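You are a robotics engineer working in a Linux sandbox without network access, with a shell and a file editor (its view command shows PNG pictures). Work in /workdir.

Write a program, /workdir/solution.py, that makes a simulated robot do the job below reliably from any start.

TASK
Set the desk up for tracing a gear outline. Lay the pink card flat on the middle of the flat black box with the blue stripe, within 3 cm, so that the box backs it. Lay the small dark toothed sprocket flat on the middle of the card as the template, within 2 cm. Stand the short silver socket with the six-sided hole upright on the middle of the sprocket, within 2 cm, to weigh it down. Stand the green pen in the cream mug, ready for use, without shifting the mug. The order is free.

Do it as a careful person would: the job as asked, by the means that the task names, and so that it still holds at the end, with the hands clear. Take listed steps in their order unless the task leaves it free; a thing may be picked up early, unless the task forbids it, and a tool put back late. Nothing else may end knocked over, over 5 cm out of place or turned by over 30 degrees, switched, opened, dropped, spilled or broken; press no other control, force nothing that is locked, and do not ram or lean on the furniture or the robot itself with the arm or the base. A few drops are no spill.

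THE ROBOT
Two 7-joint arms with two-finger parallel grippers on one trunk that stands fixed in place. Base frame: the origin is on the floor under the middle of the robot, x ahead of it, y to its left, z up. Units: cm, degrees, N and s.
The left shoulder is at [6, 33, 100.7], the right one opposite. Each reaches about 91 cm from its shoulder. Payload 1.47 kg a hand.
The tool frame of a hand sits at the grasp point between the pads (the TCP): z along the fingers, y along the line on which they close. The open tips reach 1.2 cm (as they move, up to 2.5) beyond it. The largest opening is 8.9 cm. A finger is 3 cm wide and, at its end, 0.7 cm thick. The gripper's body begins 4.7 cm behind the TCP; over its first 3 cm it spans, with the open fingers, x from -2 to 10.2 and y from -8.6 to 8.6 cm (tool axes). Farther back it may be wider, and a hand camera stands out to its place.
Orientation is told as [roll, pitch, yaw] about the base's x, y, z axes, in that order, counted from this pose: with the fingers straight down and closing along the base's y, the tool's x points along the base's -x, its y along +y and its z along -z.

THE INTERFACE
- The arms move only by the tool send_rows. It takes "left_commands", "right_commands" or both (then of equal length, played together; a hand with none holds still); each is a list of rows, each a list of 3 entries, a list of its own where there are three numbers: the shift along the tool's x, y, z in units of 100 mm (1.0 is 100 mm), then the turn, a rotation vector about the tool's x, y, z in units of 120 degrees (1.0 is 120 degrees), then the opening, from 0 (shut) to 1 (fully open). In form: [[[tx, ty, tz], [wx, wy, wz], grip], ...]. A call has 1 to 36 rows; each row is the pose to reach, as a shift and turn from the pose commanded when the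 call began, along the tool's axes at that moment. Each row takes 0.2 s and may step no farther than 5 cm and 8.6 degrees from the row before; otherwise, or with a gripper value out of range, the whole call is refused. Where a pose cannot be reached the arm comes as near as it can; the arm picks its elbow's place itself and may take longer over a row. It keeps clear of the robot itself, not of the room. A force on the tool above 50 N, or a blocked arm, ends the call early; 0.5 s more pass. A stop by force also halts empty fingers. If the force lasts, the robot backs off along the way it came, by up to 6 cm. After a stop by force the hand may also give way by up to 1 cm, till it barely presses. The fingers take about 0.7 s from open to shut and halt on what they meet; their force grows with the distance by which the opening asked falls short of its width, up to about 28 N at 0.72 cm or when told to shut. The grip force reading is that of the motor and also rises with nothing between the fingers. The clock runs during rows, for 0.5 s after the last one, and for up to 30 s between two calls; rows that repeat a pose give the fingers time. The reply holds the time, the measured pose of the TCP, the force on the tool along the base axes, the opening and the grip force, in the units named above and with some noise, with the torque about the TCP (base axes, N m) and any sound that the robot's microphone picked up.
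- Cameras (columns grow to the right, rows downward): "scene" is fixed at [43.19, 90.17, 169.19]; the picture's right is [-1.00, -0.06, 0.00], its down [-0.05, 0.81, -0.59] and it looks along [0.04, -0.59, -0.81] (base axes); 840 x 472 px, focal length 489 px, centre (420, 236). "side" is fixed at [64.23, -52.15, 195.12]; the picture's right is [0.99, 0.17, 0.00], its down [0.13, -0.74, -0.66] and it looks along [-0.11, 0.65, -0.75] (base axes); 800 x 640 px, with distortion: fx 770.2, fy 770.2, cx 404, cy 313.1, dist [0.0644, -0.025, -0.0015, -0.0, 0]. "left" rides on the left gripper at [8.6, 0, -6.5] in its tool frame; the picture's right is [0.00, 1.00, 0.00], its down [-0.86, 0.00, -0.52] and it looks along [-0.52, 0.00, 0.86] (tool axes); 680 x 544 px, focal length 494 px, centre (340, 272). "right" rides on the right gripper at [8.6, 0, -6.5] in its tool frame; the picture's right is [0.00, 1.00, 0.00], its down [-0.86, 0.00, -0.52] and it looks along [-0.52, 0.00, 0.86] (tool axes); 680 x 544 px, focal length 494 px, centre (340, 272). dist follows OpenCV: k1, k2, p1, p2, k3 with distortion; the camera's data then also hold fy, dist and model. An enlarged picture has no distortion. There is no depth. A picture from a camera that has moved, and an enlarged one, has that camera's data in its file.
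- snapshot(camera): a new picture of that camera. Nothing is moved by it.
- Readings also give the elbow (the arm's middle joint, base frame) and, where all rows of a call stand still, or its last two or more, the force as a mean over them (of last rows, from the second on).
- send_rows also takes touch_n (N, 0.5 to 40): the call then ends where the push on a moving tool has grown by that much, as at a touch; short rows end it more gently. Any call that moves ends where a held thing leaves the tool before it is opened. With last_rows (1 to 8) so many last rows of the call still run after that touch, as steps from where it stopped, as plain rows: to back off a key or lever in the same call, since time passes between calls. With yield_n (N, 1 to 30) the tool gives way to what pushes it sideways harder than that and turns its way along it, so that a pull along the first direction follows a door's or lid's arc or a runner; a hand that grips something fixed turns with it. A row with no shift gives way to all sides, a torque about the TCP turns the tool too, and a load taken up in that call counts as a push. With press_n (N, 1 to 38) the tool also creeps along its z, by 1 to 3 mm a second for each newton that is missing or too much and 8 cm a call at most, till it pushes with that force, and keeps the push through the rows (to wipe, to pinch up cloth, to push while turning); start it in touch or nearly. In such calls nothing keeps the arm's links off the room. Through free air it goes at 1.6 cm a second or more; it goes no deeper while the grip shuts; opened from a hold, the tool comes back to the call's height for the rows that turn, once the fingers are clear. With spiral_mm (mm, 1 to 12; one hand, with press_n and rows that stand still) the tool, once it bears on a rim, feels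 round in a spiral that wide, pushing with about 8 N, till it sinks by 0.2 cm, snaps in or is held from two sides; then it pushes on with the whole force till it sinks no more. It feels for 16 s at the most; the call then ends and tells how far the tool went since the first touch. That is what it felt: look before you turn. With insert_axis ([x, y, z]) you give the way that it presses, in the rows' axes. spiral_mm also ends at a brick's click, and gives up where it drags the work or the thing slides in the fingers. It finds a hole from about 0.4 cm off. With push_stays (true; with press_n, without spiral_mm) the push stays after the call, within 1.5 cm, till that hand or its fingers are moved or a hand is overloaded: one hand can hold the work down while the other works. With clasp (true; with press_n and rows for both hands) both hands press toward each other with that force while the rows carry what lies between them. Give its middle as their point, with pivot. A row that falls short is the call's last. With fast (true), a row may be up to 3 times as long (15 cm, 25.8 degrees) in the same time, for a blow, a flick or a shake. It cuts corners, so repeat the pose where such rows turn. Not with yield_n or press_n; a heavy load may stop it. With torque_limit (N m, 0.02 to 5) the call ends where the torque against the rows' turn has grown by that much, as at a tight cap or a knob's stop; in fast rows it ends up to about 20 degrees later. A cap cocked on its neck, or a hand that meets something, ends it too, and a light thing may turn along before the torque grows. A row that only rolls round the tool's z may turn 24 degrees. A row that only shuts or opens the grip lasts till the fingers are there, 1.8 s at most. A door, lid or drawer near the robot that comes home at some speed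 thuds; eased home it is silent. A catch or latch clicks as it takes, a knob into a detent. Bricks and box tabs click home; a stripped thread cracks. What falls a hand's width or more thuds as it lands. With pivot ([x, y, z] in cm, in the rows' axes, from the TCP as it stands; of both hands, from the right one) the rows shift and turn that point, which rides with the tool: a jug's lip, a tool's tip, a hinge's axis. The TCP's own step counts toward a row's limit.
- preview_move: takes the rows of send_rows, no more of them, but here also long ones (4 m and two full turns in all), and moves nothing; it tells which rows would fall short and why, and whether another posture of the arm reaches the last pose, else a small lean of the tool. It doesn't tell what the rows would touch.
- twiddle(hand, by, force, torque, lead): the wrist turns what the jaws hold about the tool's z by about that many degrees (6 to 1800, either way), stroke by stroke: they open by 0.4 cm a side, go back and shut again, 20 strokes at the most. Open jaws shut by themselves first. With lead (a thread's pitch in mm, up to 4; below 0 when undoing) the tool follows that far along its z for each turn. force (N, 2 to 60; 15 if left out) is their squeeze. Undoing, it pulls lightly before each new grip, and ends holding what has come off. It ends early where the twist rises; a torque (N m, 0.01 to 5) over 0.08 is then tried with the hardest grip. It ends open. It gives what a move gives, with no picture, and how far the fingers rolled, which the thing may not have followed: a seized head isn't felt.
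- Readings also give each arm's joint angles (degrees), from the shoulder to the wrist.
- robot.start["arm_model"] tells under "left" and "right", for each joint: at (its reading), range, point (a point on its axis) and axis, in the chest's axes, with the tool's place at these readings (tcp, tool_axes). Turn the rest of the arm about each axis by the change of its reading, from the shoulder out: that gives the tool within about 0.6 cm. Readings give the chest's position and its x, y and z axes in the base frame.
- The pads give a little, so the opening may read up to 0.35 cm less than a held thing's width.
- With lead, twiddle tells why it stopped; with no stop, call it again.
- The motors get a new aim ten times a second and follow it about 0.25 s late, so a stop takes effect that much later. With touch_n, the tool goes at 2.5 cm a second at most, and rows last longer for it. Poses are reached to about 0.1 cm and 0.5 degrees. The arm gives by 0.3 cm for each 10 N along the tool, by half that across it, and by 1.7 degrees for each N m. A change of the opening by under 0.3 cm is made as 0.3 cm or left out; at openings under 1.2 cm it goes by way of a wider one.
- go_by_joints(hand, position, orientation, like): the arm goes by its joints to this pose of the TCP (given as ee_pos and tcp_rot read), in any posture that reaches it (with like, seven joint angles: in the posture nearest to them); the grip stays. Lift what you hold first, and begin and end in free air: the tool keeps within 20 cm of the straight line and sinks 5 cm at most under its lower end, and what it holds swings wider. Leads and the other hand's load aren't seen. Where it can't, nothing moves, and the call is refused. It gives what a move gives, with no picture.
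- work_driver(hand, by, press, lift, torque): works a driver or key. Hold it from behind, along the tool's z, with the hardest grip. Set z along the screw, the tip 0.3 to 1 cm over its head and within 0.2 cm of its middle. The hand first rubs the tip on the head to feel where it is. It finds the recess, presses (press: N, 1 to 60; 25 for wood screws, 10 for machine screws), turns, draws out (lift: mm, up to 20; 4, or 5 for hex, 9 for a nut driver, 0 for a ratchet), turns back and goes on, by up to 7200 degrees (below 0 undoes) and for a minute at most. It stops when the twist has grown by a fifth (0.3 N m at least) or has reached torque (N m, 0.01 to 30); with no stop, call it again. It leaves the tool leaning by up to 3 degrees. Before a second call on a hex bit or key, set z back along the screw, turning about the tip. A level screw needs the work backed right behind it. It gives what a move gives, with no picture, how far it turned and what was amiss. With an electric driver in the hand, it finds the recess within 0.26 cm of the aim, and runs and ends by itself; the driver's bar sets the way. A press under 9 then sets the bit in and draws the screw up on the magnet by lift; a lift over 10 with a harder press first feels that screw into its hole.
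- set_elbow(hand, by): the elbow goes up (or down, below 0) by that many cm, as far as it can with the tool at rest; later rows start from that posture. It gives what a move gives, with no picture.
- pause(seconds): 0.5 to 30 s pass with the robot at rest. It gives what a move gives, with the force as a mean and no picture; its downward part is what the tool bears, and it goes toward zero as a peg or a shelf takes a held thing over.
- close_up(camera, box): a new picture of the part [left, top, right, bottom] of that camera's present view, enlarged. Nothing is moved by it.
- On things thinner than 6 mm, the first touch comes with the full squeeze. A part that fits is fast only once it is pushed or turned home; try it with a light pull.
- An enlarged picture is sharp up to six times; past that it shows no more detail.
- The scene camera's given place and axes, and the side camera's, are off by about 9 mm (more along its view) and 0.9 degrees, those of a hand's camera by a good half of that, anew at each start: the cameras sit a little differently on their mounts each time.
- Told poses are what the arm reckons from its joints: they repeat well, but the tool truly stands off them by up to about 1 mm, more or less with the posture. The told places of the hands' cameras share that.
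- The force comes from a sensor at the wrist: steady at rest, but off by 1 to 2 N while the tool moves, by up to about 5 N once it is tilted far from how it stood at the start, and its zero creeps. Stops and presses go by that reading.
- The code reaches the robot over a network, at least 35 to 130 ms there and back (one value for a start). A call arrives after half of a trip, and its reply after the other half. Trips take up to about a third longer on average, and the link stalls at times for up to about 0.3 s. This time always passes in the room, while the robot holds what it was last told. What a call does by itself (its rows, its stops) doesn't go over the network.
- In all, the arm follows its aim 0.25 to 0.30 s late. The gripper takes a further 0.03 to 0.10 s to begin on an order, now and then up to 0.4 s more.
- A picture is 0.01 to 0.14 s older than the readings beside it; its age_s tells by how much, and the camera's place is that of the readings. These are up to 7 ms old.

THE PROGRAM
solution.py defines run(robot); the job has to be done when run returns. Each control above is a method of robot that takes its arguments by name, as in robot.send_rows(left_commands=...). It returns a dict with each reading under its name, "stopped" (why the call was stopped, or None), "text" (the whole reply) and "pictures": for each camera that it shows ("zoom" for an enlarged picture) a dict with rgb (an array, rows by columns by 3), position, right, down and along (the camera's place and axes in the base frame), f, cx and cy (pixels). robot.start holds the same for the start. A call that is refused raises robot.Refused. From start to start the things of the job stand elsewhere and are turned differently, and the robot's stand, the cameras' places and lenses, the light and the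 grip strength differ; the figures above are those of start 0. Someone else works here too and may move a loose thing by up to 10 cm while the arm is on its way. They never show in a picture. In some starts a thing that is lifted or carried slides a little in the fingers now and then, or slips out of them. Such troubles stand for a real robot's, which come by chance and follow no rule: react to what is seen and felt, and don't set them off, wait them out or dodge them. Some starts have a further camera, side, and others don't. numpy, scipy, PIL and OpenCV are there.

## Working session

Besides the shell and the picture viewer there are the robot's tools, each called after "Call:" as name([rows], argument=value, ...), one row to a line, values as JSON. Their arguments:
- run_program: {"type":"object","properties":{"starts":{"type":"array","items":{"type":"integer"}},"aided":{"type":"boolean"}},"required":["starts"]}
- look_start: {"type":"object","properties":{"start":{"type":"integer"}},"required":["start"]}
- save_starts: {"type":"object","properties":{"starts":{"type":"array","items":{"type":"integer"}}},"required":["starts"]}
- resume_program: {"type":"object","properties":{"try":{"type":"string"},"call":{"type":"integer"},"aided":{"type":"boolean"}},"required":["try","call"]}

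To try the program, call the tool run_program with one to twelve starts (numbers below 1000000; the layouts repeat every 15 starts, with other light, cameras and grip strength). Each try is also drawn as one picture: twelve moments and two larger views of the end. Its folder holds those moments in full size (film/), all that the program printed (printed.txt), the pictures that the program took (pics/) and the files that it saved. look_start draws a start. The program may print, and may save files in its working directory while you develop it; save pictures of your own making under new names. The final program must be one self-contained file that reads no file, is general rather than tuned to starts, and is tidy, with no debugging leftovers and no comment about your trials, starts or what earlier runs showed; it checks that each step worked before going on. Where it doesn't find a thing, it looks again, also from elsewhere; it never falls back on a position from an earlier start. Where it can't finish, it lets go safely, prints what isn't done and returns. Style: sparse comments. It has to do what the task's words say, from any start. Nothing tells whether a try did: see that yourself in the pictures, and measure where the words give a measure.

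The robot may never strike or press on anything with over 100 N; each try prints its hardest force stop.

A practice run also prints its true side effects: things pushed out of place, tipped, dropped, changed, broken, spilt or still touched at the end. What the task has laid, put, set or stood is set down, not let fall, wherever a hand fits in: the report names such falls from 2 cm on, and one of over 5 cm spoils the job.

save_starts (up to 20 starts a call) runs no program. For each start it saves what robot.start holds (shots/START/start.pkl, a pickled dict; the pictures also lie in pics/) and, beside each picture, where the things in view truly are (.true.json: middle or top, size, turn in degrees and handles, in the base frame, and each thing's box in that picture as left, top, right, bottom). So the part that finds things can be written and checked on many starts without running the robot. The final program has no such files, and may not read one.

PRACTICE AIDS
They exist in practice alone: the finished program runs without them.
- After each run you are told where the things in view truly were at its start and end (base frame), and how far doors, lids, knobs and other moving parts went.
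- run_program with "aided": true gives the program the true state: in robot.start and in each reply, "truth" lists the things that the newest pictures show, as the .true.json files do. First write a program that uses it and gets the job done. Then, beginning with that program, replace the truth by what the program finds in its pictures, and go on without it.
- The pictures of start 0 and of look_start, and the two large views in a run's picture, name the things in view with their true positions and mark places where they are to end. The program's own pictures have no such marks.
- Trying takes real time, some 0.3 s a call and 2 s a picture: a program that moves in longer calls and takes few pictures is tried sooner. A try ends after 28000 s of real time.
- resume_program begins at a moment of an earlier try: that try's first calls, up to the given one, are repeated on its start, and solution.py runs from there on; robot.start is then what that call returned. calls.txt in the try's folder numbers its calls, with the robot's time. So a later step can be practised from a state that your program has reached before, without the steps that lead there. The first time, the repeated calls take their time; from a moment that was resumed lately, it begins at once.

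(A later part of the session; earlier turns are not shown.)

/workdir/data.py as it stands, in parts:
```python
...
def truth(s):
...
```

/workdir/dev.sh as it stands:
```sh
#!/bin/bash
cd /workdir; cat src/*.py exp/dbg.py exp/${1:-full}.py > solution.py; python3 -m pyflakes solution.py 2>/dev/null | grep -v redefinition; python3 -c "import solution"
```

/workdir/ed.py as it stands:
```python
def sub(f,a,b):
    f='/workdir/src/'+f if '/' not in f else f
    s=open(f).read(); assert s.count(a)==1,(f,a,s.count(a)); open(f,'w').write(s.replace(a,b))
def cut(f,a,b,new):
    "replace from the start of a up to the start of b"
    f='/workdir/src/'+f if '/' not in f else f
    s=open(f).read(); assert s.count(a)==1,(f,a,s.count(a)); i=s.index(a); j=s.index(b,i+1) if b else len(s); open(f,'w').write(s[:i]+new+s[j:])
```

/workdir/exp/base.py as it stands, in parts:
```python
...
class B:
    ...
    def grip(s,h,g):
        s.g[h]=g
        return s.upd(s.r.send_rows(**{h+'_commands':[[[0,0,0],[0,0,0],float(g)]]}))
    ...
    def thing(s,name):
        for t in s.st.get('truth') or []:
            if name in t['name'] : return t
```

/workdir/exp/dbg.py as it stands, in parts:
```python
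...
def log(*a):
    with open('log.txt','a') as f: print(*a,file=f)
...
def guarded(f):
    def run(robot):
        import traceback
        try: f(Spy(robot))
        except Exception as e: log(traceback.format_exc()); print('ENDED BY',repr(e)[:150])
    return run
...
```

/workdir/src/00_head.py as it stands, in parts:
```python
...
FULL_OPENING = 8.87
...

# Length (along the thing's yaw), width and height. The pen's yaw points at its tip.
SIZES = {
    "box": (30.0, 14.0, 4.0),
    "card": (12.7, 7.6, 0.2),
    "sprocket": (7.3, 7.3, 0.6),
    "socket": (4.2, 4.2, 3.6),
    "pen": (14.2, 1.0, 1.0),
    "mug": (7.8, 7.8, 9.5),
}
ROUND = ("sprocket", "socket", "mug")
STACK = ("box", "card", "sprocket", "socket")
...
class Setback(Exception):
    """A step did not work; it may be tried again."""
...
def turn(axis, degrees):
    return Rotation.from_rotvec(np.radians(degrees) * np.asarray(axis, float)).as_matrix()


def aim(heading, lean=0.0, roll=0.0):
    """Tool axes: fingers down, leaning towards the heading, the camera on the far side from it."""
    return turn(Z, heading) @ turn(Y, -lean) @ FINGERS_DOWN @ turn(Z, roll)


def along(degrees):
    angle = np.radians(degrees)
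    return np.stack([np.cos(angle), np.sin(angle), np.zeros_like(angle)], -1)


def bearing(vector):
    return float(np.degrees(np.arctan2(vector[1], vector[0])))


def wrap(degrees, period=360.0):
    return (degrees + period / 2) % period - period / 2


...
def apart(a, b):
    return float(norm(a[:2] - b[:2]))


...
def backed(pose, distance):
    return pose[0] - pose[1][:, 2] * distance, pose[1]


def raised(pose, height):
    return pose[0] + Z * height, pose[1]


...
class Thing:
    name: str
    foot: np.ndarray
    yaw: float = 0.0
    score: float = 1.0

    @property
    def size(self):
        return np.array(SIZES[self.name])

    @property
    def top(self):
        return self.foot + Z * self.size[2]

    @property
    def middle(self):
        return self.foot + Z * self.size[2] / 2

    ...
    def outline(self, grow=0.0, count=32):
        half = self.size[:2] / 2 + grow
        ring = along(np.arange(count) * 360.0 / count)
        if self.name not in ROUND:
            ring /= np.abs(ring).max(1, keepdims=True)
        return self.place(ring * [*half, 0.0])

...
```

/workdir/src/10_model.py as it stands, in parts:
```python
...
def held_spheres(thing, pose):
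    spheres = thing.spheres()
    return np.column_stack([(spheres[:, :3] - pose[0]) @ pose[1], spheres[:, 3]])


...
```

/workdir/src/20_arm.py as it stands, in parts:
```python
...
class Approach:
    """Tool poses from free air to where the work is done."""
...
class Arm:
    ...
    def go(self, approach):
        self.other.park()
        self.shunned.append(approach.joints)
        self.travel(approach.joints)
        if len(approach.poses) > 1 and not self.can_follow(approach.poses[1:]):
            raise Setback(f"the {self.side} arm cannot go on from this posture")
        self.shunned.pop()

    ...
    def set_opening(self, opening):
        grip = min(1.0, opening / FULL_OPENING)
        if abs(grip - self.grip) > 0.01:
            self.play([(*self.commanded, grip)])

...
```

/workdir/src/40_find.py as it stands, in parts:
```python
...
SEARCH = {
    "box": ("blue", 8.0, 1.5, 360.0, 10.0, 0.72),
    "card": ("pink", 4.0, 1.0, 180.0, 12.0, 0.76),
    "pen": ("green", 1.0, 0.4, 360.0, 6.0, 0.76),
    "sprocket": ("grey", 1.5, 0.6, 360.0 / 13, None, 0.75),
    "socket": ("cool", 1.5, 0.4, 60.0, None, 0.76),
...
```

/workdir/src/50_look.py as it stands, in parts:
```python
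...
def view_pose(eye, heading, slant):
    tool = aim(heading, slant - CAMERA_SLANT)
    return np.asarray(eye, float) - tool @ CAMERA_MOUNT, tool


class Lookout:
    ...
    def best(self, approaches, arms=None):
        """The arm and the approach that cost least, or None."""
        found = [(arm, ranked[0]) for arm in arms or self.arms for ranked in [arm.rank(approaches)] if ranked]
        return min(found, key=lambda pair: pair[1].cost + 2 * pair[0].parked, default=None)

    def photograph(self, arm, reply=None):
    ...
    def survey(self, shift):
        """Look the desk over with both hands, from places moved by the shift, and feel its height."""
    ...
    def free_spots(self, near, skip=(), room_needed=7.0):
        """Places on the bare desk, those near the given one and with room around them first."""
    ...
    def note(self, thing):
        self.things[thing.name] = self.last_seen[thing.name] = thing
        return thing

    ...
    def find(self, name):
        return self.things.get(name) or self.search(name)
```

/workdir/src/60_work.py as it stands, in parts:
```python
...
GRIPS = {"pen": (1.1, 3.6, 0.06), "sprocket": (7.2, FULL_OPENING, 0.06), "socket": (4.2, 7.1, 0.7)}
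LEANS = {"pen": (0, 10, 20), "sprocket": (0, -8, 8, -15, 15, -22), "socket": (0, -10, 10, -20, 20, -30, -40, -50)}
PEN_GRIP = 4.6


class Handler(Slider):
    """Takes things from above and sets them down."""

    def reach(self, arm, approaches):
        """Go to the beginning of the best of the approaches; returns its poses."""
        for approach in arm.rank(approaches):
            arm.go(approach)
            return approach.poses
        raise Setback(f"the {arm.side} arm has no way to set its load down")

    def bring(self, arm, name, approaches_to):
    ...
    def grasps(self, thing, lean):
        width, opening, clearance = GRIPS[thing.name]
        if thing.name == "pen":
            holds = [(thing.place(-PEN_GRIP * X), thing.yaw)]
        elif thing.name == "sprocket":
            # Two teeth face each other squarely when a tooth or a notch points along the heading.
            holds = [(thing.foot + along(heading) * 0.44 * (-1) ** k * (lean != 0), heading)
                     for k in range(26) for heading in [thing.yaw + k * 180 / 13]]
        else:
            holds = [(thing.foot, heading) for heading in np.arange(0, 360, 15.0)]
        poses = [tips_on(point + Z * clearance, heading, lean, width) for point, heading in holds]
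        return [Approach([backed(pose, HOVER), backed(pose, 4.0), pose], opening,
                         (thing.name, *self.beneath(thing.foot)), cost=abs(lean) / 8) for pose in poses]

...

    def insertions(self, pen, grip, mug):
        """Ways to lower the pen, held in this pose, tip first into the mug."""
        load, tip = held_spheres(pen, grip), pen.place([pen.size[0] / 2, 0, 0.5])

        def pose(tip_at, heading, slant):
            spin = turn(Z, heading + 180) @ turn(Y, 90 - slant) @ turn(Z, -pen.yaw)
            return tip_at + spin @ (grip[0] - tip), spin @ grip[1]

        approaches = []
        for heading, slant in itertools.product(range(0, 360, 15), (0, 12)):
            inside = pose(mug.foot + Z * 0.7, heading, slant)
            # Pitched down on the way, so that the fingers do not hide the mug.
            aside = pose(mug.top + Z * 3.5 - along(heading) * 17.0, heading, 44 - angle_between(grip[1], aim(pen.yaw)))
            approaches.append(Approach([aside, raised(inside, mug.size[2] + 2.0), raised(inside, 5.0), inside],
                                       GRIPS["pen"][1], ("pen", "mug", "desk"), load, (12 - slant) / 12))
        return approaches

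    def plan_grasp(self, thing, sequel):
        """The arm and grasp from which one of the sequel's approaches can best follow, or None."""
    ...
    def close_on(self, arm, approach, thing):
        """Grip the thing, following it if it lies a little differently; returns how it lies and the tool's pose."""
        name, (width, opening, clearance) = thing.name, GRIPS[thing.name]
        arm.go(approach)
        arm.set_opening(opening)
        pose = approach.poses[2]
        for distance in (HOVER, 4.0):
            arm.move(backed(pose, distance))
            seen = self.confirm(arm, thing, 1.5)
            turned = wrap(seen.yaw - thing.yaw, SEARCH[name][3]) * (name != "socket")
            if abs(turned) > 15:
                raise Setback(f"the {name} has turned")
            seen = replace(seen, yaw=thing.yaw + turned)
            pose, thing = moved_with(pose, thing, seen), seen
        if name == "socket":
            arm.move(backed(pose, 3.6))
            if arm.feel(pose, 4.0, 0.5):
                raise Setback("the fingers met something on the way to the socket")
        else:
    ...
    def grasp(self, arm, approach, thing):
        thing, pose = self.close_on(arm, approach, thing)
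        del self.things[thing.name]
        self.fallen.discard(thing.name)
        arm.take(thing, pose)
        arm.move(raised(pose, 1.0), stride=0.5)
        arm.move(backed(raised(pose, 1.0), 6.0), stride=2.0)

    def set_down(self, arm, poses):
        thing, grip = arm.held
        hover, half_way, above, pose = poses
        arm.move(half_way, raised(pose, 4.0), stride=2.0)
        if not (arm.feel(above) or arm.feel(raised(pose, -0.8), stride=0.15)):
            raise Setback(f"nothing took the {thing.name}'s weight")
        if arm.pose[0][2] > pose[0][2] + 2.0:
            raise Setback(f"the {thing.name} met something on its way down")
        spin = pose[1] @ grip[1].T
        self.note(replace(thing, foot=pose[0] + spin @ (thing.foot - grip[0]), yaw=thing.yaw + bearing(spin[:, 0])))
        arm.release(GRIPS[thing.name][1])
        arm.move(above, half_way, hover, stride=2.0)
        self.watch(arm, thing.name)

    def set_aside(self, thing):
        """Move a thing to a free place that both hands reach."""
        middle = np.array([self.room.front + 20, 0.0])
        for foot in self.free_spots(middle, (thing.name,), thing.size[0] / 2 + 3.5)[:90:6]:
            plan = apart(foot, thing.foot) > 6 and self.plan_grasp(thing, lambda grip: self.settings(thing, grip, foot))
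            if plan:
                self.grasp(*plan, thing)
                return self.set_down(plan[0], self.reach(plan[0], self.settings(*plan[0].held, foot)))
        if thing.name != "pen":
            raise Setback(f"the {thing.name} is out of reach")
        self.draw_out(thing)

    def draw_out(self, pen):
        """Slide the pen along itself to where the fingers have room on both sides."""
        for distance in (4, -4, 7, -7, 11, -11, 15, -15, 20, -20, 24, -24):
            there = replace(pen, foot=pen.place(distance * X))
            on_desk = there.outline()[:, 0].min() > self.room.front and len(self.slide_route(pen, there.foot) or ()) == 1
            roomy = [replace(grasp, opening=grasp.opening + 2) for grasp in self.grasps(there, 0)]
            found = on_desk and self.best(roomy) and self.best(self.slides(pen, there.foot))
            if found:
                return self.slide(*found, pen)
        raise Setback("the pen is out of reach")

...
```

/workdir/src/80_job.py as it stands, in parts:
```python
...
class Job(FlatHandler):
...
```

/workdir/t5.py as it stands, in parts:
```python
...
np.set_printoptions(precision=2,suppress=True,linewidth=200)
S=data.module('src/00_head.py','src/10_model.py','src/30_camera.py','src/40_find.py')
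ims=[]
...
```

```bash
cd /workdir && python3 - <<'EOF'
from ed import *
H='00_head.py'
sub(H,"""# Length (along the thing's yaw), width and height. The pen's yaw points at its tip.
""","""# Length (along the thing's yaw), width and height. The yaw points at the pen's tip and a lying socket's mouth.
""")
sub(H,'''    "socket": (4.2, 4.2, 3.6),
''','''    "socket": (4.2, 4.2, 3.6),
    "upturned socket": (4.2, 4.2, 3.6),
    "lying socket": (3.6, 4.2, 4.2),
''')
sub(H,'ROUND = ("sprocket", "socket", "mug")','ROUND = ("sprocket", "socket", "upturned socket", "mug")')
sub(H,'''    name: str
    foot: np.ndarray
    yaw: float = 0.0
    score: float = 1.0

    @property
    def size(self):
        return np.array(SIZES[self.name])
''','''    kind: str
    foot: np.ndarray
    yaw: float = 0.0
    score: float = 1.0

    @property
    def name(self):
        return self.kind.split()[-1]

    @property
    def size(self):
        return np.array(SIZES[self.kind])
''')
sub(H,'''        if self.name not in ROUND:
            ring''','''        if self.kind not in ROUND:
            ring''')
sub(H,'''        if self.name not in ROUND:
            return box''','''        if self.kind not in ROUND:
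            return box''')
W='60_work.py'
sub(W,'''PEN_GRIP = 4.6

''','''PEN_GRIP = 4.6


def landed(thing, grip, pose):
    """How a thing, taken in the tool pose grip, comes to rest when it is let go in the other."""
    spin = pose[1] @ grip[1].T
    foot = pose[0] + spin @ (thing.middle - grip[0]) - Z * thing.size[2] / 2
    if spin[2, 2] > 0.9:
        return replace(thing, foot=foot, yaw=thing.yaw + bearing(spin[:, 0]))
    mouth = spin @ {"socket": Z, "lying socket": along(thing.yaw), "upturned socket": -Z}[thing.kind]
    return Thing({1: "socket", 0: "lying socket", -1: "upturned socket"}[round(mouth[2])], foot, bearing(mouth))

''')
sub(W,'''        elif thing.name == "sprocket":
''','''        elif thing.kind == "lying socket":
            holds = [(thing.foot, thing.yaw + 180)]
        elif thing.name == "sprocket":
''')
sub(W,'''    def insertions(self''','''    def rollings(self, socket, grip, foot):
        """Ways to set the socket down with most of a quarter turn about the pads; it settles the rest by itself."""
        load, approaches = held_spheres(socket, grip), []
        for heading, pitch in itertools.product(range(0, 360, 15), (66, 74, 82)):
            spin = turn(Z, heading) @ turn(grip[1][:, 1], pitch)
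            pose = foot + Z * 2.4 + spin @ (grip[0] - socket.middle), spin @ grip[1]
            approaches.append(Approach([backed(pose, 12.0), backed(pose, 7.0), raised(pose, 1.0), pose],
                                       GRIPS["socket"][1], ("socket", "desk"), load, (90 - pitch) / 4))
        return approaches

    def insertions(self''')
sub(W,'''            turned = wrap(seen.yaw - thing.yaw, SEARCH[name][3]) * (name != "socket")
            if abs(turned) > 15:''','''            turned = wrap(seen.yaw - thing.yaw, SEARCH[thing.kind][3]) * (thing.kind != "socket")
            if abs(turned) > 15 or seen.kind != thing.kind:''')
sub(W,'''        spin = pose[1] @ grip[1].T
        self.note(replace(thing, foot=pose[0] + spin @ (thing.foot - grip[0]), yaw=thing.yaw + bearing(spin[:, 0])))
''','''        self.note(landed(thing, grip, pose))
''')
cut(W,'    def set_aside(self','    def draw_out','''    def relocate(self, thing, ways, least_distance=0.0):
        """Set the thing down in one of these ways on a free place that both hands reach; returns whether it could."""
        middle = np.array([self.room.front + 20, 0.0])
        for foot in self.free_spots(middle, (thing.name,), thing.size[0] / 2 + 3.5)[:90:6]:
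            plan = apart(foot, thing.foot) >= least_distance and self.plan_grasp(thing, lambda grip: ways(thing, grip, foot))
            if plan:
                self.grasp(*plan, thing)
                self.set_down(plan[0], self.reach(plan[0], ways(*plan[0].held, foot)))
                return True
        return False

    def set_aside(self, thing):
        if self.relocate(thing, self.settings, 6.0):
            return
        if thing.name != "pen":
            raise Setback(f"the {thing.name} is out of reach")
        self.draw_out(thing)

''')
EOF
cat > exp/roll.py <<'EOF'
def _run(robot):
    J=Job(robot); J.survey(np.zeros(3))
    s=J.find('socket')
    def tr(s):
        c=np.array(robot.truth['socket']['centre']); return replace(s,foot=np.array([c[0],c[1],J.room.level]))
    for k in range(4):
        ok=J.relocate(s,J.rollings)
        if not ok:
            log('no roll plan'); J.set_aside(s); s=J.note(tr(J.last_seen['socket'])); ok=J.relocate(s,J.rollings)
        if k==0:
            J.watch=lambda arm,name,ls=0: (J.photograph(arm),J.note(tr(J.last_seen[name])))[1]
        if k==0: s=_L[-1]
        s=J.note(tr(_L[-1])); log('KIND',s.kind,s.yaw,robot.truth['socket']); print(s,robot.truth['socket'])
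        if k==3: break
        for i,(slant,d) in enumerate(((0,36),(12,30),(-12,20),(25,34),(-25,24),(-40,30),(35,18),(-50,22),(10,15))):
            h0=J.arms[0].random.uniform(0,360)
            V=[]
            for j,h in enumerate(h0+np.arange(0,360,30.)):
                V.append(Approach([view_pose(s.middle+J.arms[0].random.normal(0,d/9,3)*[1,1,0]-d*aim(h,slant)[:,2],h,slant)],FULL_OPENING,cost=j*1.5))
            f=J.best(V,[a for a in J.arms if not a.parked] or None)
            if f:
                try: f[0].go(f[1]); f[0].set_opening(FULL_OPENING); J.photograph(f[0])
                except Setback as e: log(e)
        s=J.note(tr(s))
_L=[]
_ld=landed
def landed(*a):
    r=_ld(*a); _L.append(r); log('LANDED',r.kind,r.yaw); return r
SEARCH['lying socket']=('cool',1.5,.5,180.,15.,.7); SEARCH['upturned socket']=('cool',1.5,.5,360.,None,.7)
LEANS['socket']=(0,10,20,-10,-20,-30,-40,-50)
run=guarded(_run)
EOF
./dev.sh roll
```

```text
(no output)
```

Call:
run_program(starts=[1,5,107,114], aided=true)

```text
start 1: the program ran to its end; ended at 340 s after 224 calls; force stops 0; side effects: none; picture: runs/033_start1/film.png
truly, at the start (base frame, cm): index card middle [30.6, 0.2, 82.1], turned -86.0 degrees; drive belt box middle [56.3, -16.7, 84.0], turned -176.0 degrees; thirteen-tooth sprocket middle [36.9, -27.3, 82.3], turned 124.0 degrees; socket middle [77.8, 3.6, 83.8], turned 89.0 degrees; pen middle [33.2, -17.1, 82.5], turned 26.0 degrees; mug middle [34.6, 32.6, 86.7], turned -152.0 degrees
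truly, at the end (base frame, cm): index card middle [30.6, 0.2, 82.1], turned -86.0 degrees; drive belt box middle [56.3, -16.7, 84.0], turned -176.0 degrees; thirteen-tooth sprocket middle [36.9, -27.3, 82.3], turned 124.0 degrees; socket middle [44.5, 8.1, 83.8], turned 146.0 degrees; pen middle [33.2, -17.1, 82.5], turned 26.0 degrees; mug middle [34.6, 32.6, 86.7], turned -152.0 degrees
truly, parts that move: key cabinet door turns from 0 (shut) to 105 (open) degrees: 0 at the start, 0 to 0 on the way, 0 at the end; radio volume knob turns from 0 (shut) to 270 (open) degrees: 0 at the start, 0 to 0 on the way, 0 at the end; radio tuning knob turns from 0 (shut) to 270 (open) degrees: 0 at the start, 0 to 0 on the way, 0 at the end
Thing(kind='lying socket', foot=array([45.8 ,  8.6 , 81.95]), yaw=45.00000000000001, score=1.0) {'name': 'socket', 'centre': [45.8, 8.6, 84.1], 'size': [4.2, 4.2, 3.6], 'yaw': 135.0, 'tilt': 90, 'foot_top_z': [82.0, 86.2]}
Thing(kind='socket', foot=array([44.5 ,  7.6 , 81.95]), yaw=45.000000000000014, score=1.0) {'name': 'socket', 'centre': [44.5, 7.6, 83.8], 'size': [4.2, 4.2, 3.6], 'yaw': 130.0, 'tilt': 0, 'foot_top_z': [82.0, 85.6]}
Thing(kind='lying socket', foot=array([44.  ,  8.3 , 81.95]), yaw=-180.0, score=1.0) {'name': 'socket', 'centre': [44.0, 8.3, 84.1], 'size': [4.2, 4.2, 3.6], 'yaw': -89.0, 'tilt': 90, 'foot_top_z': [81.2, 86.9]}
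Thing(kind='socket', foot=array([44.5 ,  8.1 , 81.95]), yaw=1.8439598239088554e-14, score=1.0) {'name': 'socket', 'centre': [44.5, 8.1, 83.8], 'size': [4.2, 4.2, 3.6], 'yaw': 146.0, 'tilt': 0, 'foot_top_z': [82.0, 85.6]}

start 5: the program ran to its end; ended at 294 s after 196 calls; force stops 0; side effects: none; picture: runs/033_start5/film.png
truly, at the start (base frame, cm): index card middle [55.2, 21.5, 82.1], turned -86.0 degrees; drive belt box middle [49.6, 4.4, 84.0], turned 83.0 degrees; thirteen-tooth sprocket middle [47.8, -34.0, 82.3], turned 86.0 degrees; socket middle [57.4, 33.4, 83.8], turned 121.0 degrees; pen middle [46.9, -13.1, 82.5], turned -132.0 degrees; mug middle [54.9, 45.9, 86.7], turned 167.0 degrees
truly, at the end (base frame, cm): index card middle [55.2, 21.5, 82.1], turned -86.0 degrees; drive belt box middle [49.6, 4.4, 84.0], turned 83.0 degrees; thirteen-tooth sprocket middle [47.8, -34.0, 82.3], turned 86.0 degrees; socket middle [60.4, -15.2, 83.8], turned 79.0 degrees; pen middle [46.9, -13.1, 82.5], turned -132.0 degrees; mug middle [54.9, 45.9, 86.7], turned 167.0 degrees; torch middle [44.7, -50.0, 84.2], turned -90.0 degrees; radio volume knob middle [77.0, -45.2, 87.6], turned to 0.0 degrees (shut 0.0, open 270.0); radio middle [82.2, -40.0, 91.6], turned -90.0 degrees; radio tuning knob middle [77.0, -49.9, 87.6], turned to 0.0 degrees (shut 0.0, open 270.0)
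truly, parts that move: key cabinet door turns from 0 (shut) to 105 (open) degrees: 0 at the start, 0 to 0 on the way, 0 at the end; radio volume knob turns from 0 (shut) to 270 (open) degrees: 0 at the start, 0 to 0 on the way, 0 at the end; radio tuning knob turns from 0 (shut) to 270 (open) degrees: 0 at the start, 0 to 0 on the way, 0 at the end
Thing(kind='lying socket', foot=array([ 60.1 , -15.2 ,  81.94]), yaw=-165.00000000000003, score=1.0) {'name': 'socket', 'centre': [60.1, -15.2, 84.1], 'size': [4.2, 4.2, 3.6], 'yaw': -75.0, 'tilt': 90, 'foot_top_z': [81.1, 87.0]}
Thing(kind='socket', foot=array([ 60.6 , -15.1 ,  81.94]), yaw=14.999999999999948, score=1.0) {'name': 'socket', 'centre': [60.6, -15.1, 83.8], 'size': [4.2, 4.2, 3.6], 'yaw': 60.0, 'tilt': 0, 'foot_top_z': [82.0, 85.6]}
Thing(kind='lying socket', foot=array([ 59.8 , -15.4 ,  81.94]), yaw=-165.00000000000003, score=1.0) {'name': 'socket', 'centre': [59.8, -15.4, 84.1], 'size': [4.2, 4.2, 3.6], 'yaw': -75.0, 'tilt': 90, 'foot_top_z': [81.2, 86.9]}
Thing(kind='socket', foot=array([ 60.4 , -15.2 ,  81.94]), yaw=14.999999999999948, score=1.0) {'name': 'socket', 'centre': [60.4, -15.2, 83.8], 'size': [4.2, 4.2, 3.6], 'yaw': 79.0, 'tilt': 0, 'foot_top_z': [82.0, 85.6]}

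start 107: the program ran to its end; ended at 320 s after 211 calls; force stops 0; side effects: none; picture: runs/033_start107/film.png
truly, at the start (base frame, cm): index card middle [38.1, 2.9, 82.1], turned -86.0 degrees; drive belt box middle [75.2, 1.4, 84.0], turned -18.0 degrees; thirteen-tooth sprocket middle [66.8, -22.9, 82.3], turned -48.0 degrees; socket middle [79.3, 31.7, 83.8], turned 18.0 degrees; pen middle [47.7, -0.2, 82.5], turned -81.0 degrees; mug middle [50.0, 28.5, 86.7], turned 58.0 degrees
truly, at the end (base frame, cm): index card middle [38.1, 2.9, 82.1], turned -86.0 degrees; drive belt box middle [75.2, 1.4, 84.0], turned -18.0 degrees; thirteen-tooth sprocket middle [66.8, -22.9, 82.3], turned -48.0 degrees; socket middle [57.7, 4.7, 83.8], turned -74.0 degrees; pen middle [47.7, -0.2, 82.5], turned -81.0 degrees; mug middle [50.0, 28.5, 86.7], turned 58.0 degrees
truly, parts that move: radio volume knob turns from 0 (shut) to 270 (open) degrees: 0 at the start, 0 to 0 on the way, 0 at the end; key cabinet door turns from 0 (shut) to 105 (open) degrees: 0 at the start, 0 to 0 on the way, 0 at the end
Thing(kind='lying socket', foot=array([58.2 ,  5.6 , 81.95]), yaw=75.0, score=1.0) {'name': 'socket', 'centre': [58.2, 5.6, 84.1], 'size': [4.2, 4.2, 3.6], 'yaw': -15.0, 'tilt': 90, 'foot_top_z': [81.7, 86.5]}
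Thing(kind='socket', foot=array([58.  ,  5.6 , 81.95]), yaw=-105.00000000000001, score=1.0) {'name': 'socket', 'centre': [58.0, 5.6, 83.8], 'size': [4.2, 4.2, 3.6], 'yaw': -113.0, 'tilt': 0, 'foot_top_z': [82.0, 85.6]}
Thing(kind='lying socket', foot=array([58.4 ,  6.  , 81.95]), yaw=74.99999999999999, score=1.0) {'name': 'socket', 'centre': [58.4, 6.0, 84.0], 'size': [4.2, 4.2, 3.6], 'yaw': -16.0, 'tilt': 90, 'foot_top_z': [81.1, 87.0]}
Thing(kind='socket', foot=array([57.7 ,  4.7 , 81.95]), yaw=59.99999999999994, score=1.0) {'name': 'socket', 'centre': [57.7, 4.7, 83.8], 'size': [4.2, 4.2, 3.6], 'yaw': -74.0, 'tilt': 0, 'foot_top_z': [82.0, 85.6]}

start 114: the program ran to its end; ended at 331 s after 217 calls; force stops 0; side effects: none; picture: runs/033_start114/film.png
truly, at the start (base frame, cm): index card middle [33.9, 32.2, 82.1], turned -86.0 degrees; drive belt box middle [69.1, 2.2, 84.0], turned 60.0 degrees; thirteen-tooth sprocket middle [82.6, -18.5, 82.3], turned -48.0 degrees; socket middle [76.2, 36.3, 83.8], turned -26.0 degrees; pen middle [42.6, -3.4, 82.5], turned 50.0 degrees; mug middle [59.2, 33.1, 86.7], turned -97.0 degrees
truly, at the end (base frame, cm): index card middle [33.9, 32.2, 82.1], turned -86.0 degrees; drive belt box middle [69.1, 2.2, 84.0], turned 60.0 degrees; thirteen-tooth sprocket middle [82.6, -18.5, 82.3], turned -48.0 degrees; socket middle [51.2, -9.3, 83.8], turned -78.0 degrees; pen middle [42.6, -3.4, 82.5], turned 50.0 degrees; mug middle [59.2, 33.1, 86.7], turned -97.0 degrees; torch middle [48.0, -41.0, 84.2], turned -90.0 degrees
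truly, parts that move: key cabinet door turns from 0 (shut) to 105 (open) degrees: 0 at the start, 0 to 0 on the way, 0 at the end; heater thermostat turns from 0 (shut) to 120 (open) degrees: 0 at the start, 0 to 0 on the way, 0 at the end
Thing(kind='lying socket', foot=array([51.2, -9.2, 82. ]), yaw=-165.0, score=1.0) {'name': 'socket', 'centre': [51.2, -9.2, 84.1], 'size': [4.2, 4.2, 3.6], 'yaw': 105.0, 'tilt': 90, 'foot_top_z': [81.5, 86.7]}
Thing(kind='socket', foot=array([51.5, -9.1, 82. ]), yaw=15.000000000000059, score=1.0) {'name': 'socket', 'centre': [51.5, -9.1, 83.8], 'size': [4.2, 4.2, 3.6], 'yaw': -60.0, 'tilt': 0, 'foot_top_z': [82.0, 85.6]}
Thing(kind='lying socket', foot=array([50.7, -9.4, 82. ]), yaw=-165.00000000000003, score=1.0) {'name': 'socket', 'centre': [50.7, -9.4, 84.1], 'size': [4.2, 4.2, 3.6], 'yaw': 105.0, 'tilt': 90, 'foot_top_z': [81.9, 86.2]}
Thing(kind='socket', foot=array([51.2, -9.3, 82. ]), yaw=14.999999999999948, score=1.0) {'name': 'socket', 'centre': [51.2, -9.3, 83.8], 'size': [4.2, 4.2, 3.6], 'yaw': -78.0, 'tilt': 0, 'foot_top_z': [82.0, 85.6]}
```

```bash
cd /workdir && ls runs | tail -5 && diff -rq src src_bak6; grep -h "KIND\|no roll\|!!" runs/033_*/log.txt | cut -c1-150 | head -30; sed -i 's/        s=J.note(tr(s))$/        s=J.note(tr(replace(s,yaw=s.yaw+180*(k==0))))/' exp/roll.py && tail -12 exp/roll.py && ./dev.sh roll
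```

```text
032_start116
033_start1
033_start107
033_start114
033_start5
Files src/00_head.py and src_bak6/00_head.py differ
Files src/60_work.py and src_bak6/60_work.py differ
KIND lying socket 45.00000000000001 {'name': 'socket', 'centre': [45.8, 8.6, 84.1], 'size': [4.2, 4.2, 3.6], 'yaw': 135.0, 'tilt': 90, 'foot_top_z': [
KIND socket 45.000000000000014 {'name': 'socket', 'centre': [44.5, 7.6, 83.8], 'size': [4.2, 4.2, 3.6], 'yaw': 130.0, 'tilt': 0, 'foot_top_z': [82.0, 
KIND lying socket -180.0 {'name': 'socket', 'centre': [44.0, 8.3, 84.1], 'size': [4.2, 4.2, 3.6], 'yaw': -89.0, 'tilt': 90, 'foot_top_z': [81.2, 86.9]
KIND socket 1.8439598239088554e-14 {'name': 'socket', 'centre': [44.5, 8.1, 83.8], 'size': [4.2, 4.2, 3.6], 'yaw': 146.0, 'tilt': 0, 'foot_top_z': [82
KIND lying socket 75.0 {'name': 'socket', 'centre': [58.2, 5.6, 84.1], 'size': [4.2, 4.2, 3.6], 'yaw': -15.0, 'tilt': 90, 'foot_top_z': [81.7, 86.5]}
KIND socket -105.00000000000001 {'name': 'socket', 'centre': [58.0, 5.6, 83.8], 'size': [4.2, 4.2, 3.6], 'yaw': -113.0, 'tilt': 0, 'foot_top_z': [82.0
KIND lying socket 74.99999999999999 {'name': 'socket', 'centre': [58.4, 6.0, 84.0], 'size': [4.2, 4.2, 3.6], 'yaw': -16.0, 'tilt': 90, 'foot_top_z': [
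KIND socket 59.99999999999994 {'name': 'socket', 'centre': [57.7, 4.7, 83.8], 'size': [4.2, 4.2, 3.6], 'yaw': -74.0, 'tilt': 0, 'foot_top_z': [82.0, 8
KIND lying socket -165.0 {'name': 'socket', 'centre': [51.2, -9.2, 84.1], 'size': [4.2, 4.2, 3.6], 'yaw': 105.0, 'tilt': 90, 'foot_top_z': [81.5, 86.7
KIND socket 15.000000000000059 {'name': 'socket', 'centre': [51.5, -9.1, 83.8], 'size': [4.2, 4.2, 3.6], 'yaw': -60.0, 'tilt': 0, 'foot_top_z': [82.0,
KIND lying socket -165.00000000000003 {'name': 'socket', 'centre': [50.7, -9.4, 84.1], 'size': [4.2, 4.2, 3.6], 'yaw': 105.0, 'tilt': 90, 'foot_top_z'
KIND socket 14.999999999999948 {'name': 'socket', 'centre': [51.2, -9.3, 83.8], 'size': [4.2, 4.2, 3.6], 'yaw': -78.0, 'tilt': 0, 'foot_top_z': [82.0,
KIND lying socket -165.00000000000003 {'name': 'socket', 'centre': [60.1, -15.2, 84.1], 'size': [4.2, 4.2, 3.6], 'yaw': -75.0, 'tilt': 90, 'foot_top_z
KIND socket 14.999999999999948 {'name': 'socket', 'centre': [60.6, -15.1, 83.8], 'size': [4.2, 4.2, 3.6], 'yaw': 60.0, 'tilt': 0, 'foot_top_z': [82.0,
KIND lying socket -165.00000000000003 {'name': 'socket', 'centre': [59.8, -15.4, 84.1], 'size': [4.2, 4.2, 3.6], 'yaw': -75.0, 'tilt': 90, 'foot_top_z
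KIND socket 14.999999999999948 {'name': 'socket', 'centre': [60.4, -15.2, 83.8], 'size': [4.2, 4.2, 3.6], 'yaw': 79.0, 'tilt': 0, 'foot_top_z': [82.0,
            f=J.best(V,[a for a in J.arms if not a.parked] or None)
            if f:
                try: f[0].go(f[1]); f[0].set_opening(FULL_OPENING); J.photograph(f[0])
                except Setback as e: log(e)
        s=J.note(tr(replace(s,yaw=s.yaw+180*(k==0))))
_L=[]
_ld=landed
def landed(*a):
    r=_ld(*a); _L.append(r); log('LANDED',r.kind,r.yaw); return r
SEARCH['lying socket']=('cool',1.5,.5,180.,15.,.7); SEARCH['upturned socket']=('cool',1.5,.5,360.,None,.7)
LEANS['socket']=(0,10,20,-10,-20,-30,-40,-50)
run=guarded(_run)
```

```bash
cd /workdir && sed -i "s/        s=J.note(tr(_L\[-1\])); log/        s=J.note(tr(replace(_L[-1],kind='upturned socket') if k==1 else _L[-1])); log/" exp/roll.py && grep -n "upturned" exp/roll.py && ./dev.sh roll
```

```text
13:        s=J.note(tr(replace(_L[-1],kind='upturned socket') if k==1 else _L[-1])); log('KIND',s.kind,s.yaw,robot.truth['socket']); print(s,robot.truth['socket'])
29:SEARCH['lying socket']=('cool',1.5,.5,180.,15.,.7); SEARCH['upturned socket']=('cool',1.5,.5,360.,None,.7)
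```

Call:
run_program(starts=[0,3,8,106,109,112], aided=true)

```text
start 0: the program ran to its end; ended at 285 s after 204 calls; force stops 0; side effects: none; picture: runs/034_start0/film.png
truly, at the start (base frame, cm): index card middle [44.9, 35.1, 82.1], turned -86.0 degrees; drive belt box middle [67.9, 38.4, 84.0], turned 1.0 degrees; thirteen-tooth sprocket middle [66.8, 3.9, 82.3], turned -155.0 degrees; socket middle [83.3, 29.1, 83.8], turned 174.0 degrees; pen middle [39.1, -1.5, 82.5], turned 55.0 degrees; mug middle [41.1, 62.9, 86.7], turned -86.0 degrees
truly, at the end (base frame, cm): index card middle [44.9, 35.1, 82.1], turned -86.0 degrees; drive belt box middle [67.9, 38.4, 84.0], turned 1.0 degrees; thirteen-tooth sprocket middle [66.8, 3.9, 82.3], turned -155.0 degrees; socket middle [52.5, -1.5, 83.8], turned -164.0 degrees; pen middle [39.1, -1.5, 82.5], turned 55.0 degrees; mug middle [41.1, 62.9, 86.7], turned -86.0 degrees; torch middle [53.0, -36.4, 84.2], turned -90.0 degrees
truly, parts that move: key cabinet door turns from 0 (shut) to 105 (open) degrees: 0 at the start, 0 to 0 on the way, 0 at the end
Thing(kind='lying socket', foot=array([53.7 , -0.2 , 81.94]), yaw=60.00000000000001, score=1.0) {'name': 'socket', 'centre': [53.7, -0.2, 84.0], 'size': [4.2, 4.2, 3.6], 'yaw': 150.0, 'tilt': 90, 'foot_top_z': [81.5, 86.6]}
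Thing(kind='upturned socket', foot=array([53.2 ,  0.  , 81.94]), yaw=-105.00000000000009, score=1.0) {'name': 'socket', 'centre': [53.2, 0.0, 83.8], 'size': [4.2, 4.2, 3.6], 'yaw': 90.0, 'tilt': 180, 'foot_top_z': [82.0, 85.6]}
Thing(kind='lying socket', foot=array([51.9 , -1.7 , 81.94]), yaw=44.99999999999997, score=1.0) {'name': 'socket', 'centre': [51.9, -1.7, 84.0], 'size': [4.2, 4.2, 3.6], 'yaw': 134.0, 'tilt': 90, 'foot_top_z': [81.5, 86.6]}
Thing(kind='socket', foot=array([52.5 , -1.5 , 81.94]), yaw=29.999999999999996, score=1.0) {'name': 'socket', 'centre': [52.5, -1.5, 83.8], 'size': [4.2, 4.2, 3.6], 'yaw': -164.0, 'tilt': 0, 'foot_top_z': [82.0, 85.6]}

start 3: the program ran to its end; ended at 174 s after 116 calls; force stops 0; side effects: none; picture: runs/034_start3/film.png
truly, at the start (base frame, cm): index card middle [39.5, -17.6, 82.1], turned -86.0 degrees; drive belt box middle [60.7, -3.9, 84.0], turned -17.0 degrees; thirteen-tooth sprocket middle [61.6, -28.9, 82.3], turned 37.0 degrees; socket middle [80.4, 4.6, 83.8], turned -49.0 degrees; pen middle [33.9, -2.1, 82.5], turned -125.0 degrees; mug middle [57.9, 35.6, 86.7], turned -173.0 degrees
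truly, at the end (base frame, cm): index card middle [39.5, -17.6, 82.1], turned -86.0 degrees; drive belt box middle [60.7, -3.9, 84.0], turned -17.0 degrees; thirteen-tooth sprocket middle [61.6, -28.9, 82.3], turned 37.0 degrees; socket middle [48.4, -1.5, 83.8], turned 175.0 degrees; pen middle [33.9, -2.1, 82.5], turned -125.0 degrees; mug middle [57.9, 35.6, 86.7], turned -173.0 degrees
truly, parts that move: key cabinet door turns from 0 (shut) to 105 (open) degrees: 0 at the start, 0 to 0 on the way, 0 at the end; radio volume knob turns from 0 (shut) to 270 (open) degrees: 0 at the start, 0 to 0 on the way, 0 at the end; radio tuning knob turns from 0 (shut) to 270 (open) degrees: 0 at the start, 0 to 0 on the way, 0 at the end
Thing(kind='lying socket', foot=array([44.2 , -0.7 , 81.92]), yaw=165.0, score=1.0) {'name': 'socket', 'centre': [44.2, -0.7, 84.1], 'size': [4.2, 4.2, 3.6], 'yaw': 75.0, 'tilt': 90, 'foot_top_z': [81.5, 86.6]}
ENDED BY Setback('the socket slipped')

start 8: the program ran to its end; ended at 303 s after 198 calls; force stops 0; side effects: socket tipped; picture: runs/034_start8/film.png
truly, at the start (base frame, cm): index card middle [41.8, 28.6, 82.1], turned -86.0 degrees; drive belt box middle [77.4, 18.6, 84.0], turned -91.0 degrees; thirteen-tooth sprocket middle [49.9, -13.9, 82.3], turned -51.0 degrees; socket middle [78.5, 50.7, 83.8], turned -91.0 degrees; pen middle [49.7, -1.7, 82.5], turned 16.0 degrees; mug middle [59.7, 51.2, 86.7], turned -49.0 degrees
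truly, at the end (base frame, cm): index card middle [41.8, 28.6, 82.1], turned -86.0 degrees; drive belt box middle [77.4, 18.6, 84.0], turned -91.0 degrees; thirteen-tooth sprocket middle [49.9, -13.9, 82.3], turned -51.0 degrees; socket middle [51.6, 8.7, 84.1], turned -180.0 degrees; pen middle [49.7, -1.7, 82.5], turned 16.0 degrees; mug middle [59.7, 51.2, 86.7], turned -49.0 degrees
truly, parts that move: key cabinet door turns from 0 (shut) to 105 (open) degrees: 0 at the start, 0 to 0 on the way, 0 at the end; desk chest top drawer slides from 0 (shut) to 416 (open) mm: 0 at the start, 0 to 0 on the way, 0 at the end
Thing(kind='lying socket', foot=array([49.3 , 10.7 , 82.11]), yaw=60.00000000000001, score=1.0) {'name': 'socket', 'centre': [49.3, 10.7, 84.0], 'size': [4.2, 4.2, 3.6], 'yaw': -29.0, 'tilt': 90, 'foot_top_z': [81.1, 87.0]}
Thing(kind='upturned socket', foot=array([49.1 , 10.5 , 82.11]), yaw=-105.00000000000014, score=1.0) {'name': 'socket', 'centre': [49.1, 10.5, 83.8], 'size': [4.2, 4.2, 3.6], 'yaw': 24.0, 'tilt': 180, 'foot_top_z': [82.0, 85.6]}
Thing(kind='lying socket', foot=array([48.9 , 10.6 , 82.11]), yaw=-90.0, score=1.0) {'name': 'socket', 'centre': [48.9, 10.6, 84.1], 'size': [4.2, 4.2, 3.6], 'yaw': 1.0, 'tilt': 90, 'foot_top_z': [81.5, 86.6]}
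ENDED BY Setback('the socket slipped')

start 106: the program ran to its end; ended at 59 s after 35 calls; force stops 0; side effects: none; picture: runs/034_start106/film.png
truly, at the start (base frame, cm): index card middle [30.6, 0.2, 82.1], turned -86.0 degrees; drive belt box middle [56.3, -16.7, 84.0], turned -176.0 degrees; thirteen-tooth sprocket middle [36.9, -27.3, 82.3], turned 124.0 degrees; socket middle [77.8, 3.6, 83.8], turned 89.0 degrees; pen middle [33.2, -17.1, 82.5], turned 26.0 degrees; mug middle [34.6, 32.6, 86.7], turned -152.0 degrees
truly, at the end (base frame, cm): index card middle [30.6, 0.2, 82.1], turned -86.0 degrees; drive belt box middle [56.3, -16.7, 84.0], turned -176.0 degrees; thirteen-tooth sprocket middle [36.9, -27.3, 82.3], turned 124.0 degrees; socket middle [77.8, 3.6, 83.8], turned 89.0 degrees; pen middle [33.2, -17.1, 82.5], turned 26.0 degrees; mug middle [34.6, 32.6, 86.7], turned -152.0 degrees
truly, parts that move: key cabinet door turns from 0 (shut) to 105 (open) degrees: 0 at the start, 0 to 0 on the way, 0 at the end; radio volume knob turns from 0 (shut) to 270 (open) degrees: 0 at the start, 0 to 0 on the way, 0 at the end; radio tuning knob turns from 0 (shut) to 270 (open) degrees: 0 at the start, 0 to 0 on the way, 0 at the end
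ENDED BY Setback('the socket is no longer where it was')

start 109: the program ran to its end; ended at 322 s after 211 calls; force stops 0; side effects: none; picture: runs/034_start109/film.png
truly, at the start (base frame, cm): index card middle [66.4, 37.5, 82.1], turned -86.0 degrees; drive belt box middle [62.9, -7.9, 84.0], turned -159.0 degrees; thirteen-tooth sprocket middle [41.9, -15.8, 82.3], turned -56.0 degrees; socket middle [66.7, 23.3, 83.8], turned 70.0 degrees; pen middle [43.1, 9.7, 82.5], turned 52.0 degrees; mug middle [36.7, 42.4, 86.7], turned -134.0 degrees
truly, at the end (base frame, cm): index card middle [66.4, 37.5, 82.1], turned -86.0 degrees; drive belt box middle [62.9, -7.9, 84.0], turned -159.0 degrees; thirteen-tooth sprocket middle [41.9, -15.8, 82.3], turned -56.0 degrees; socket middle [43.4, -3.1, 83.8], turned -150.0 degrees; pen middle [41.0, 17.2, 82.6], turned 62.0 degrees; mug middle [36.7, 42.4, 86.7], turned -134.0 degrees
truly, parts that move: radio volume knob turns from 0 (shut) to 270 (open) degrees: 0 at the start, 0 to 0 on the way, 0 at the end; radio tuning knob turns from 0 (shut) to 270 (open) degrees: 0 at the start, 0 to 0 on the way, 0 at the end; key cabinet door turns from 0 (shut) to 105 (open) degrees: 0 at the start, 0 to 0 on the way, 0 at the end
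Thing(kind='lying socket', foot=array([43. , -3.2, 82. ]), yaw=-165.0, score=1.0) {'name': 'socket', 'centre': [43.0, -3.2, 84.1], 'size': [4.2, 4.2, 3.6], 'yaw': -75.0, 'tilt': 90, 'foot_top_z': [81.1, 87.0]}
Thing(kind='upturned socket', foot=array([44., -3., 82.]), yaw=15.000000000000002, score=1.0) {'name': 'socket', 'centre': [44.0, -3.0, 84.5], 'size': [4.2, 4.2, 3.6], 'yaw': -116.0, 'tilt': 156, 'foot_top_z': [81.6, 87.3]}
Thing(kind='lying socket', foot=array([43.8, -3.7, 82. ]), yaw=14.999999999999982, score=1.0) {'name': 'socket', 'centre': [43.8, -3.7, 84.0], 'size': [4.2, 4.2, 3.6], 'yaw': -75.0, 'tilt': 90, 'foot_top_z': [81.5, 86.6]}
Thing(kind='socket', foot=array([43.4, -3.1, 82. ]), yaw=15.000000000000009, score=1.0) {'name': 'socket', 'centre': [43.4, -3.1, 83.8], 'size': [4.2, 4.2, 3.6], 'yaw': -150.0, 'tilt': 0, 'foot_top_z': [82.0, 85.6]}

start 112: the program ran to its end; ended at 69 s after 40 calls; force stops 0; side effects: none; picture: runs/034_start112/film.png
truly, at the start (base frame, cm): index card middle [47.6, -12.8, 82.1], turned -86.0 degrees; drive belt box middle [70.1, -9.6, 84.0], turned -114.0 degrees; thirteen-tooth sprocket middle [45.4, -36.0, 82.3], turned 95.0 degrees; socket middle [58.6, 7.4, 83.8], turned -112.0 degrees; pen middle [56.4, -33.5, 82.5], turned 92.0 degrees; mug middle [44.4, 33.2, 86.7], turned -35.0 degrees
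truly, at the end (base frame, cm): index card middle [47.6, -12.8, 82.1], turned -86.0 degrees; drive belt box middle [70.1, -9.6, 84.0], turned -114.0 degrees; thirteen-tooth sprocket middle [45.4, -36.0, 82.3], turned 95.0 degrees; socket middle [61.5, 11.4, 83.8], turned -97.0 degrees; pen middle [56.4, -33.5, 82.5], turned 92.0 degrees; mug middle [44.4, 33.2, 86.7], turned -35.0 degrees
truly, parts that move: key cabinet door turns from 0 (shut) to 105 (open) degrees: 0 at the start, 0 to 0 on the way, 0 at the end
ENDED BY Setback('the socket slipped')
```

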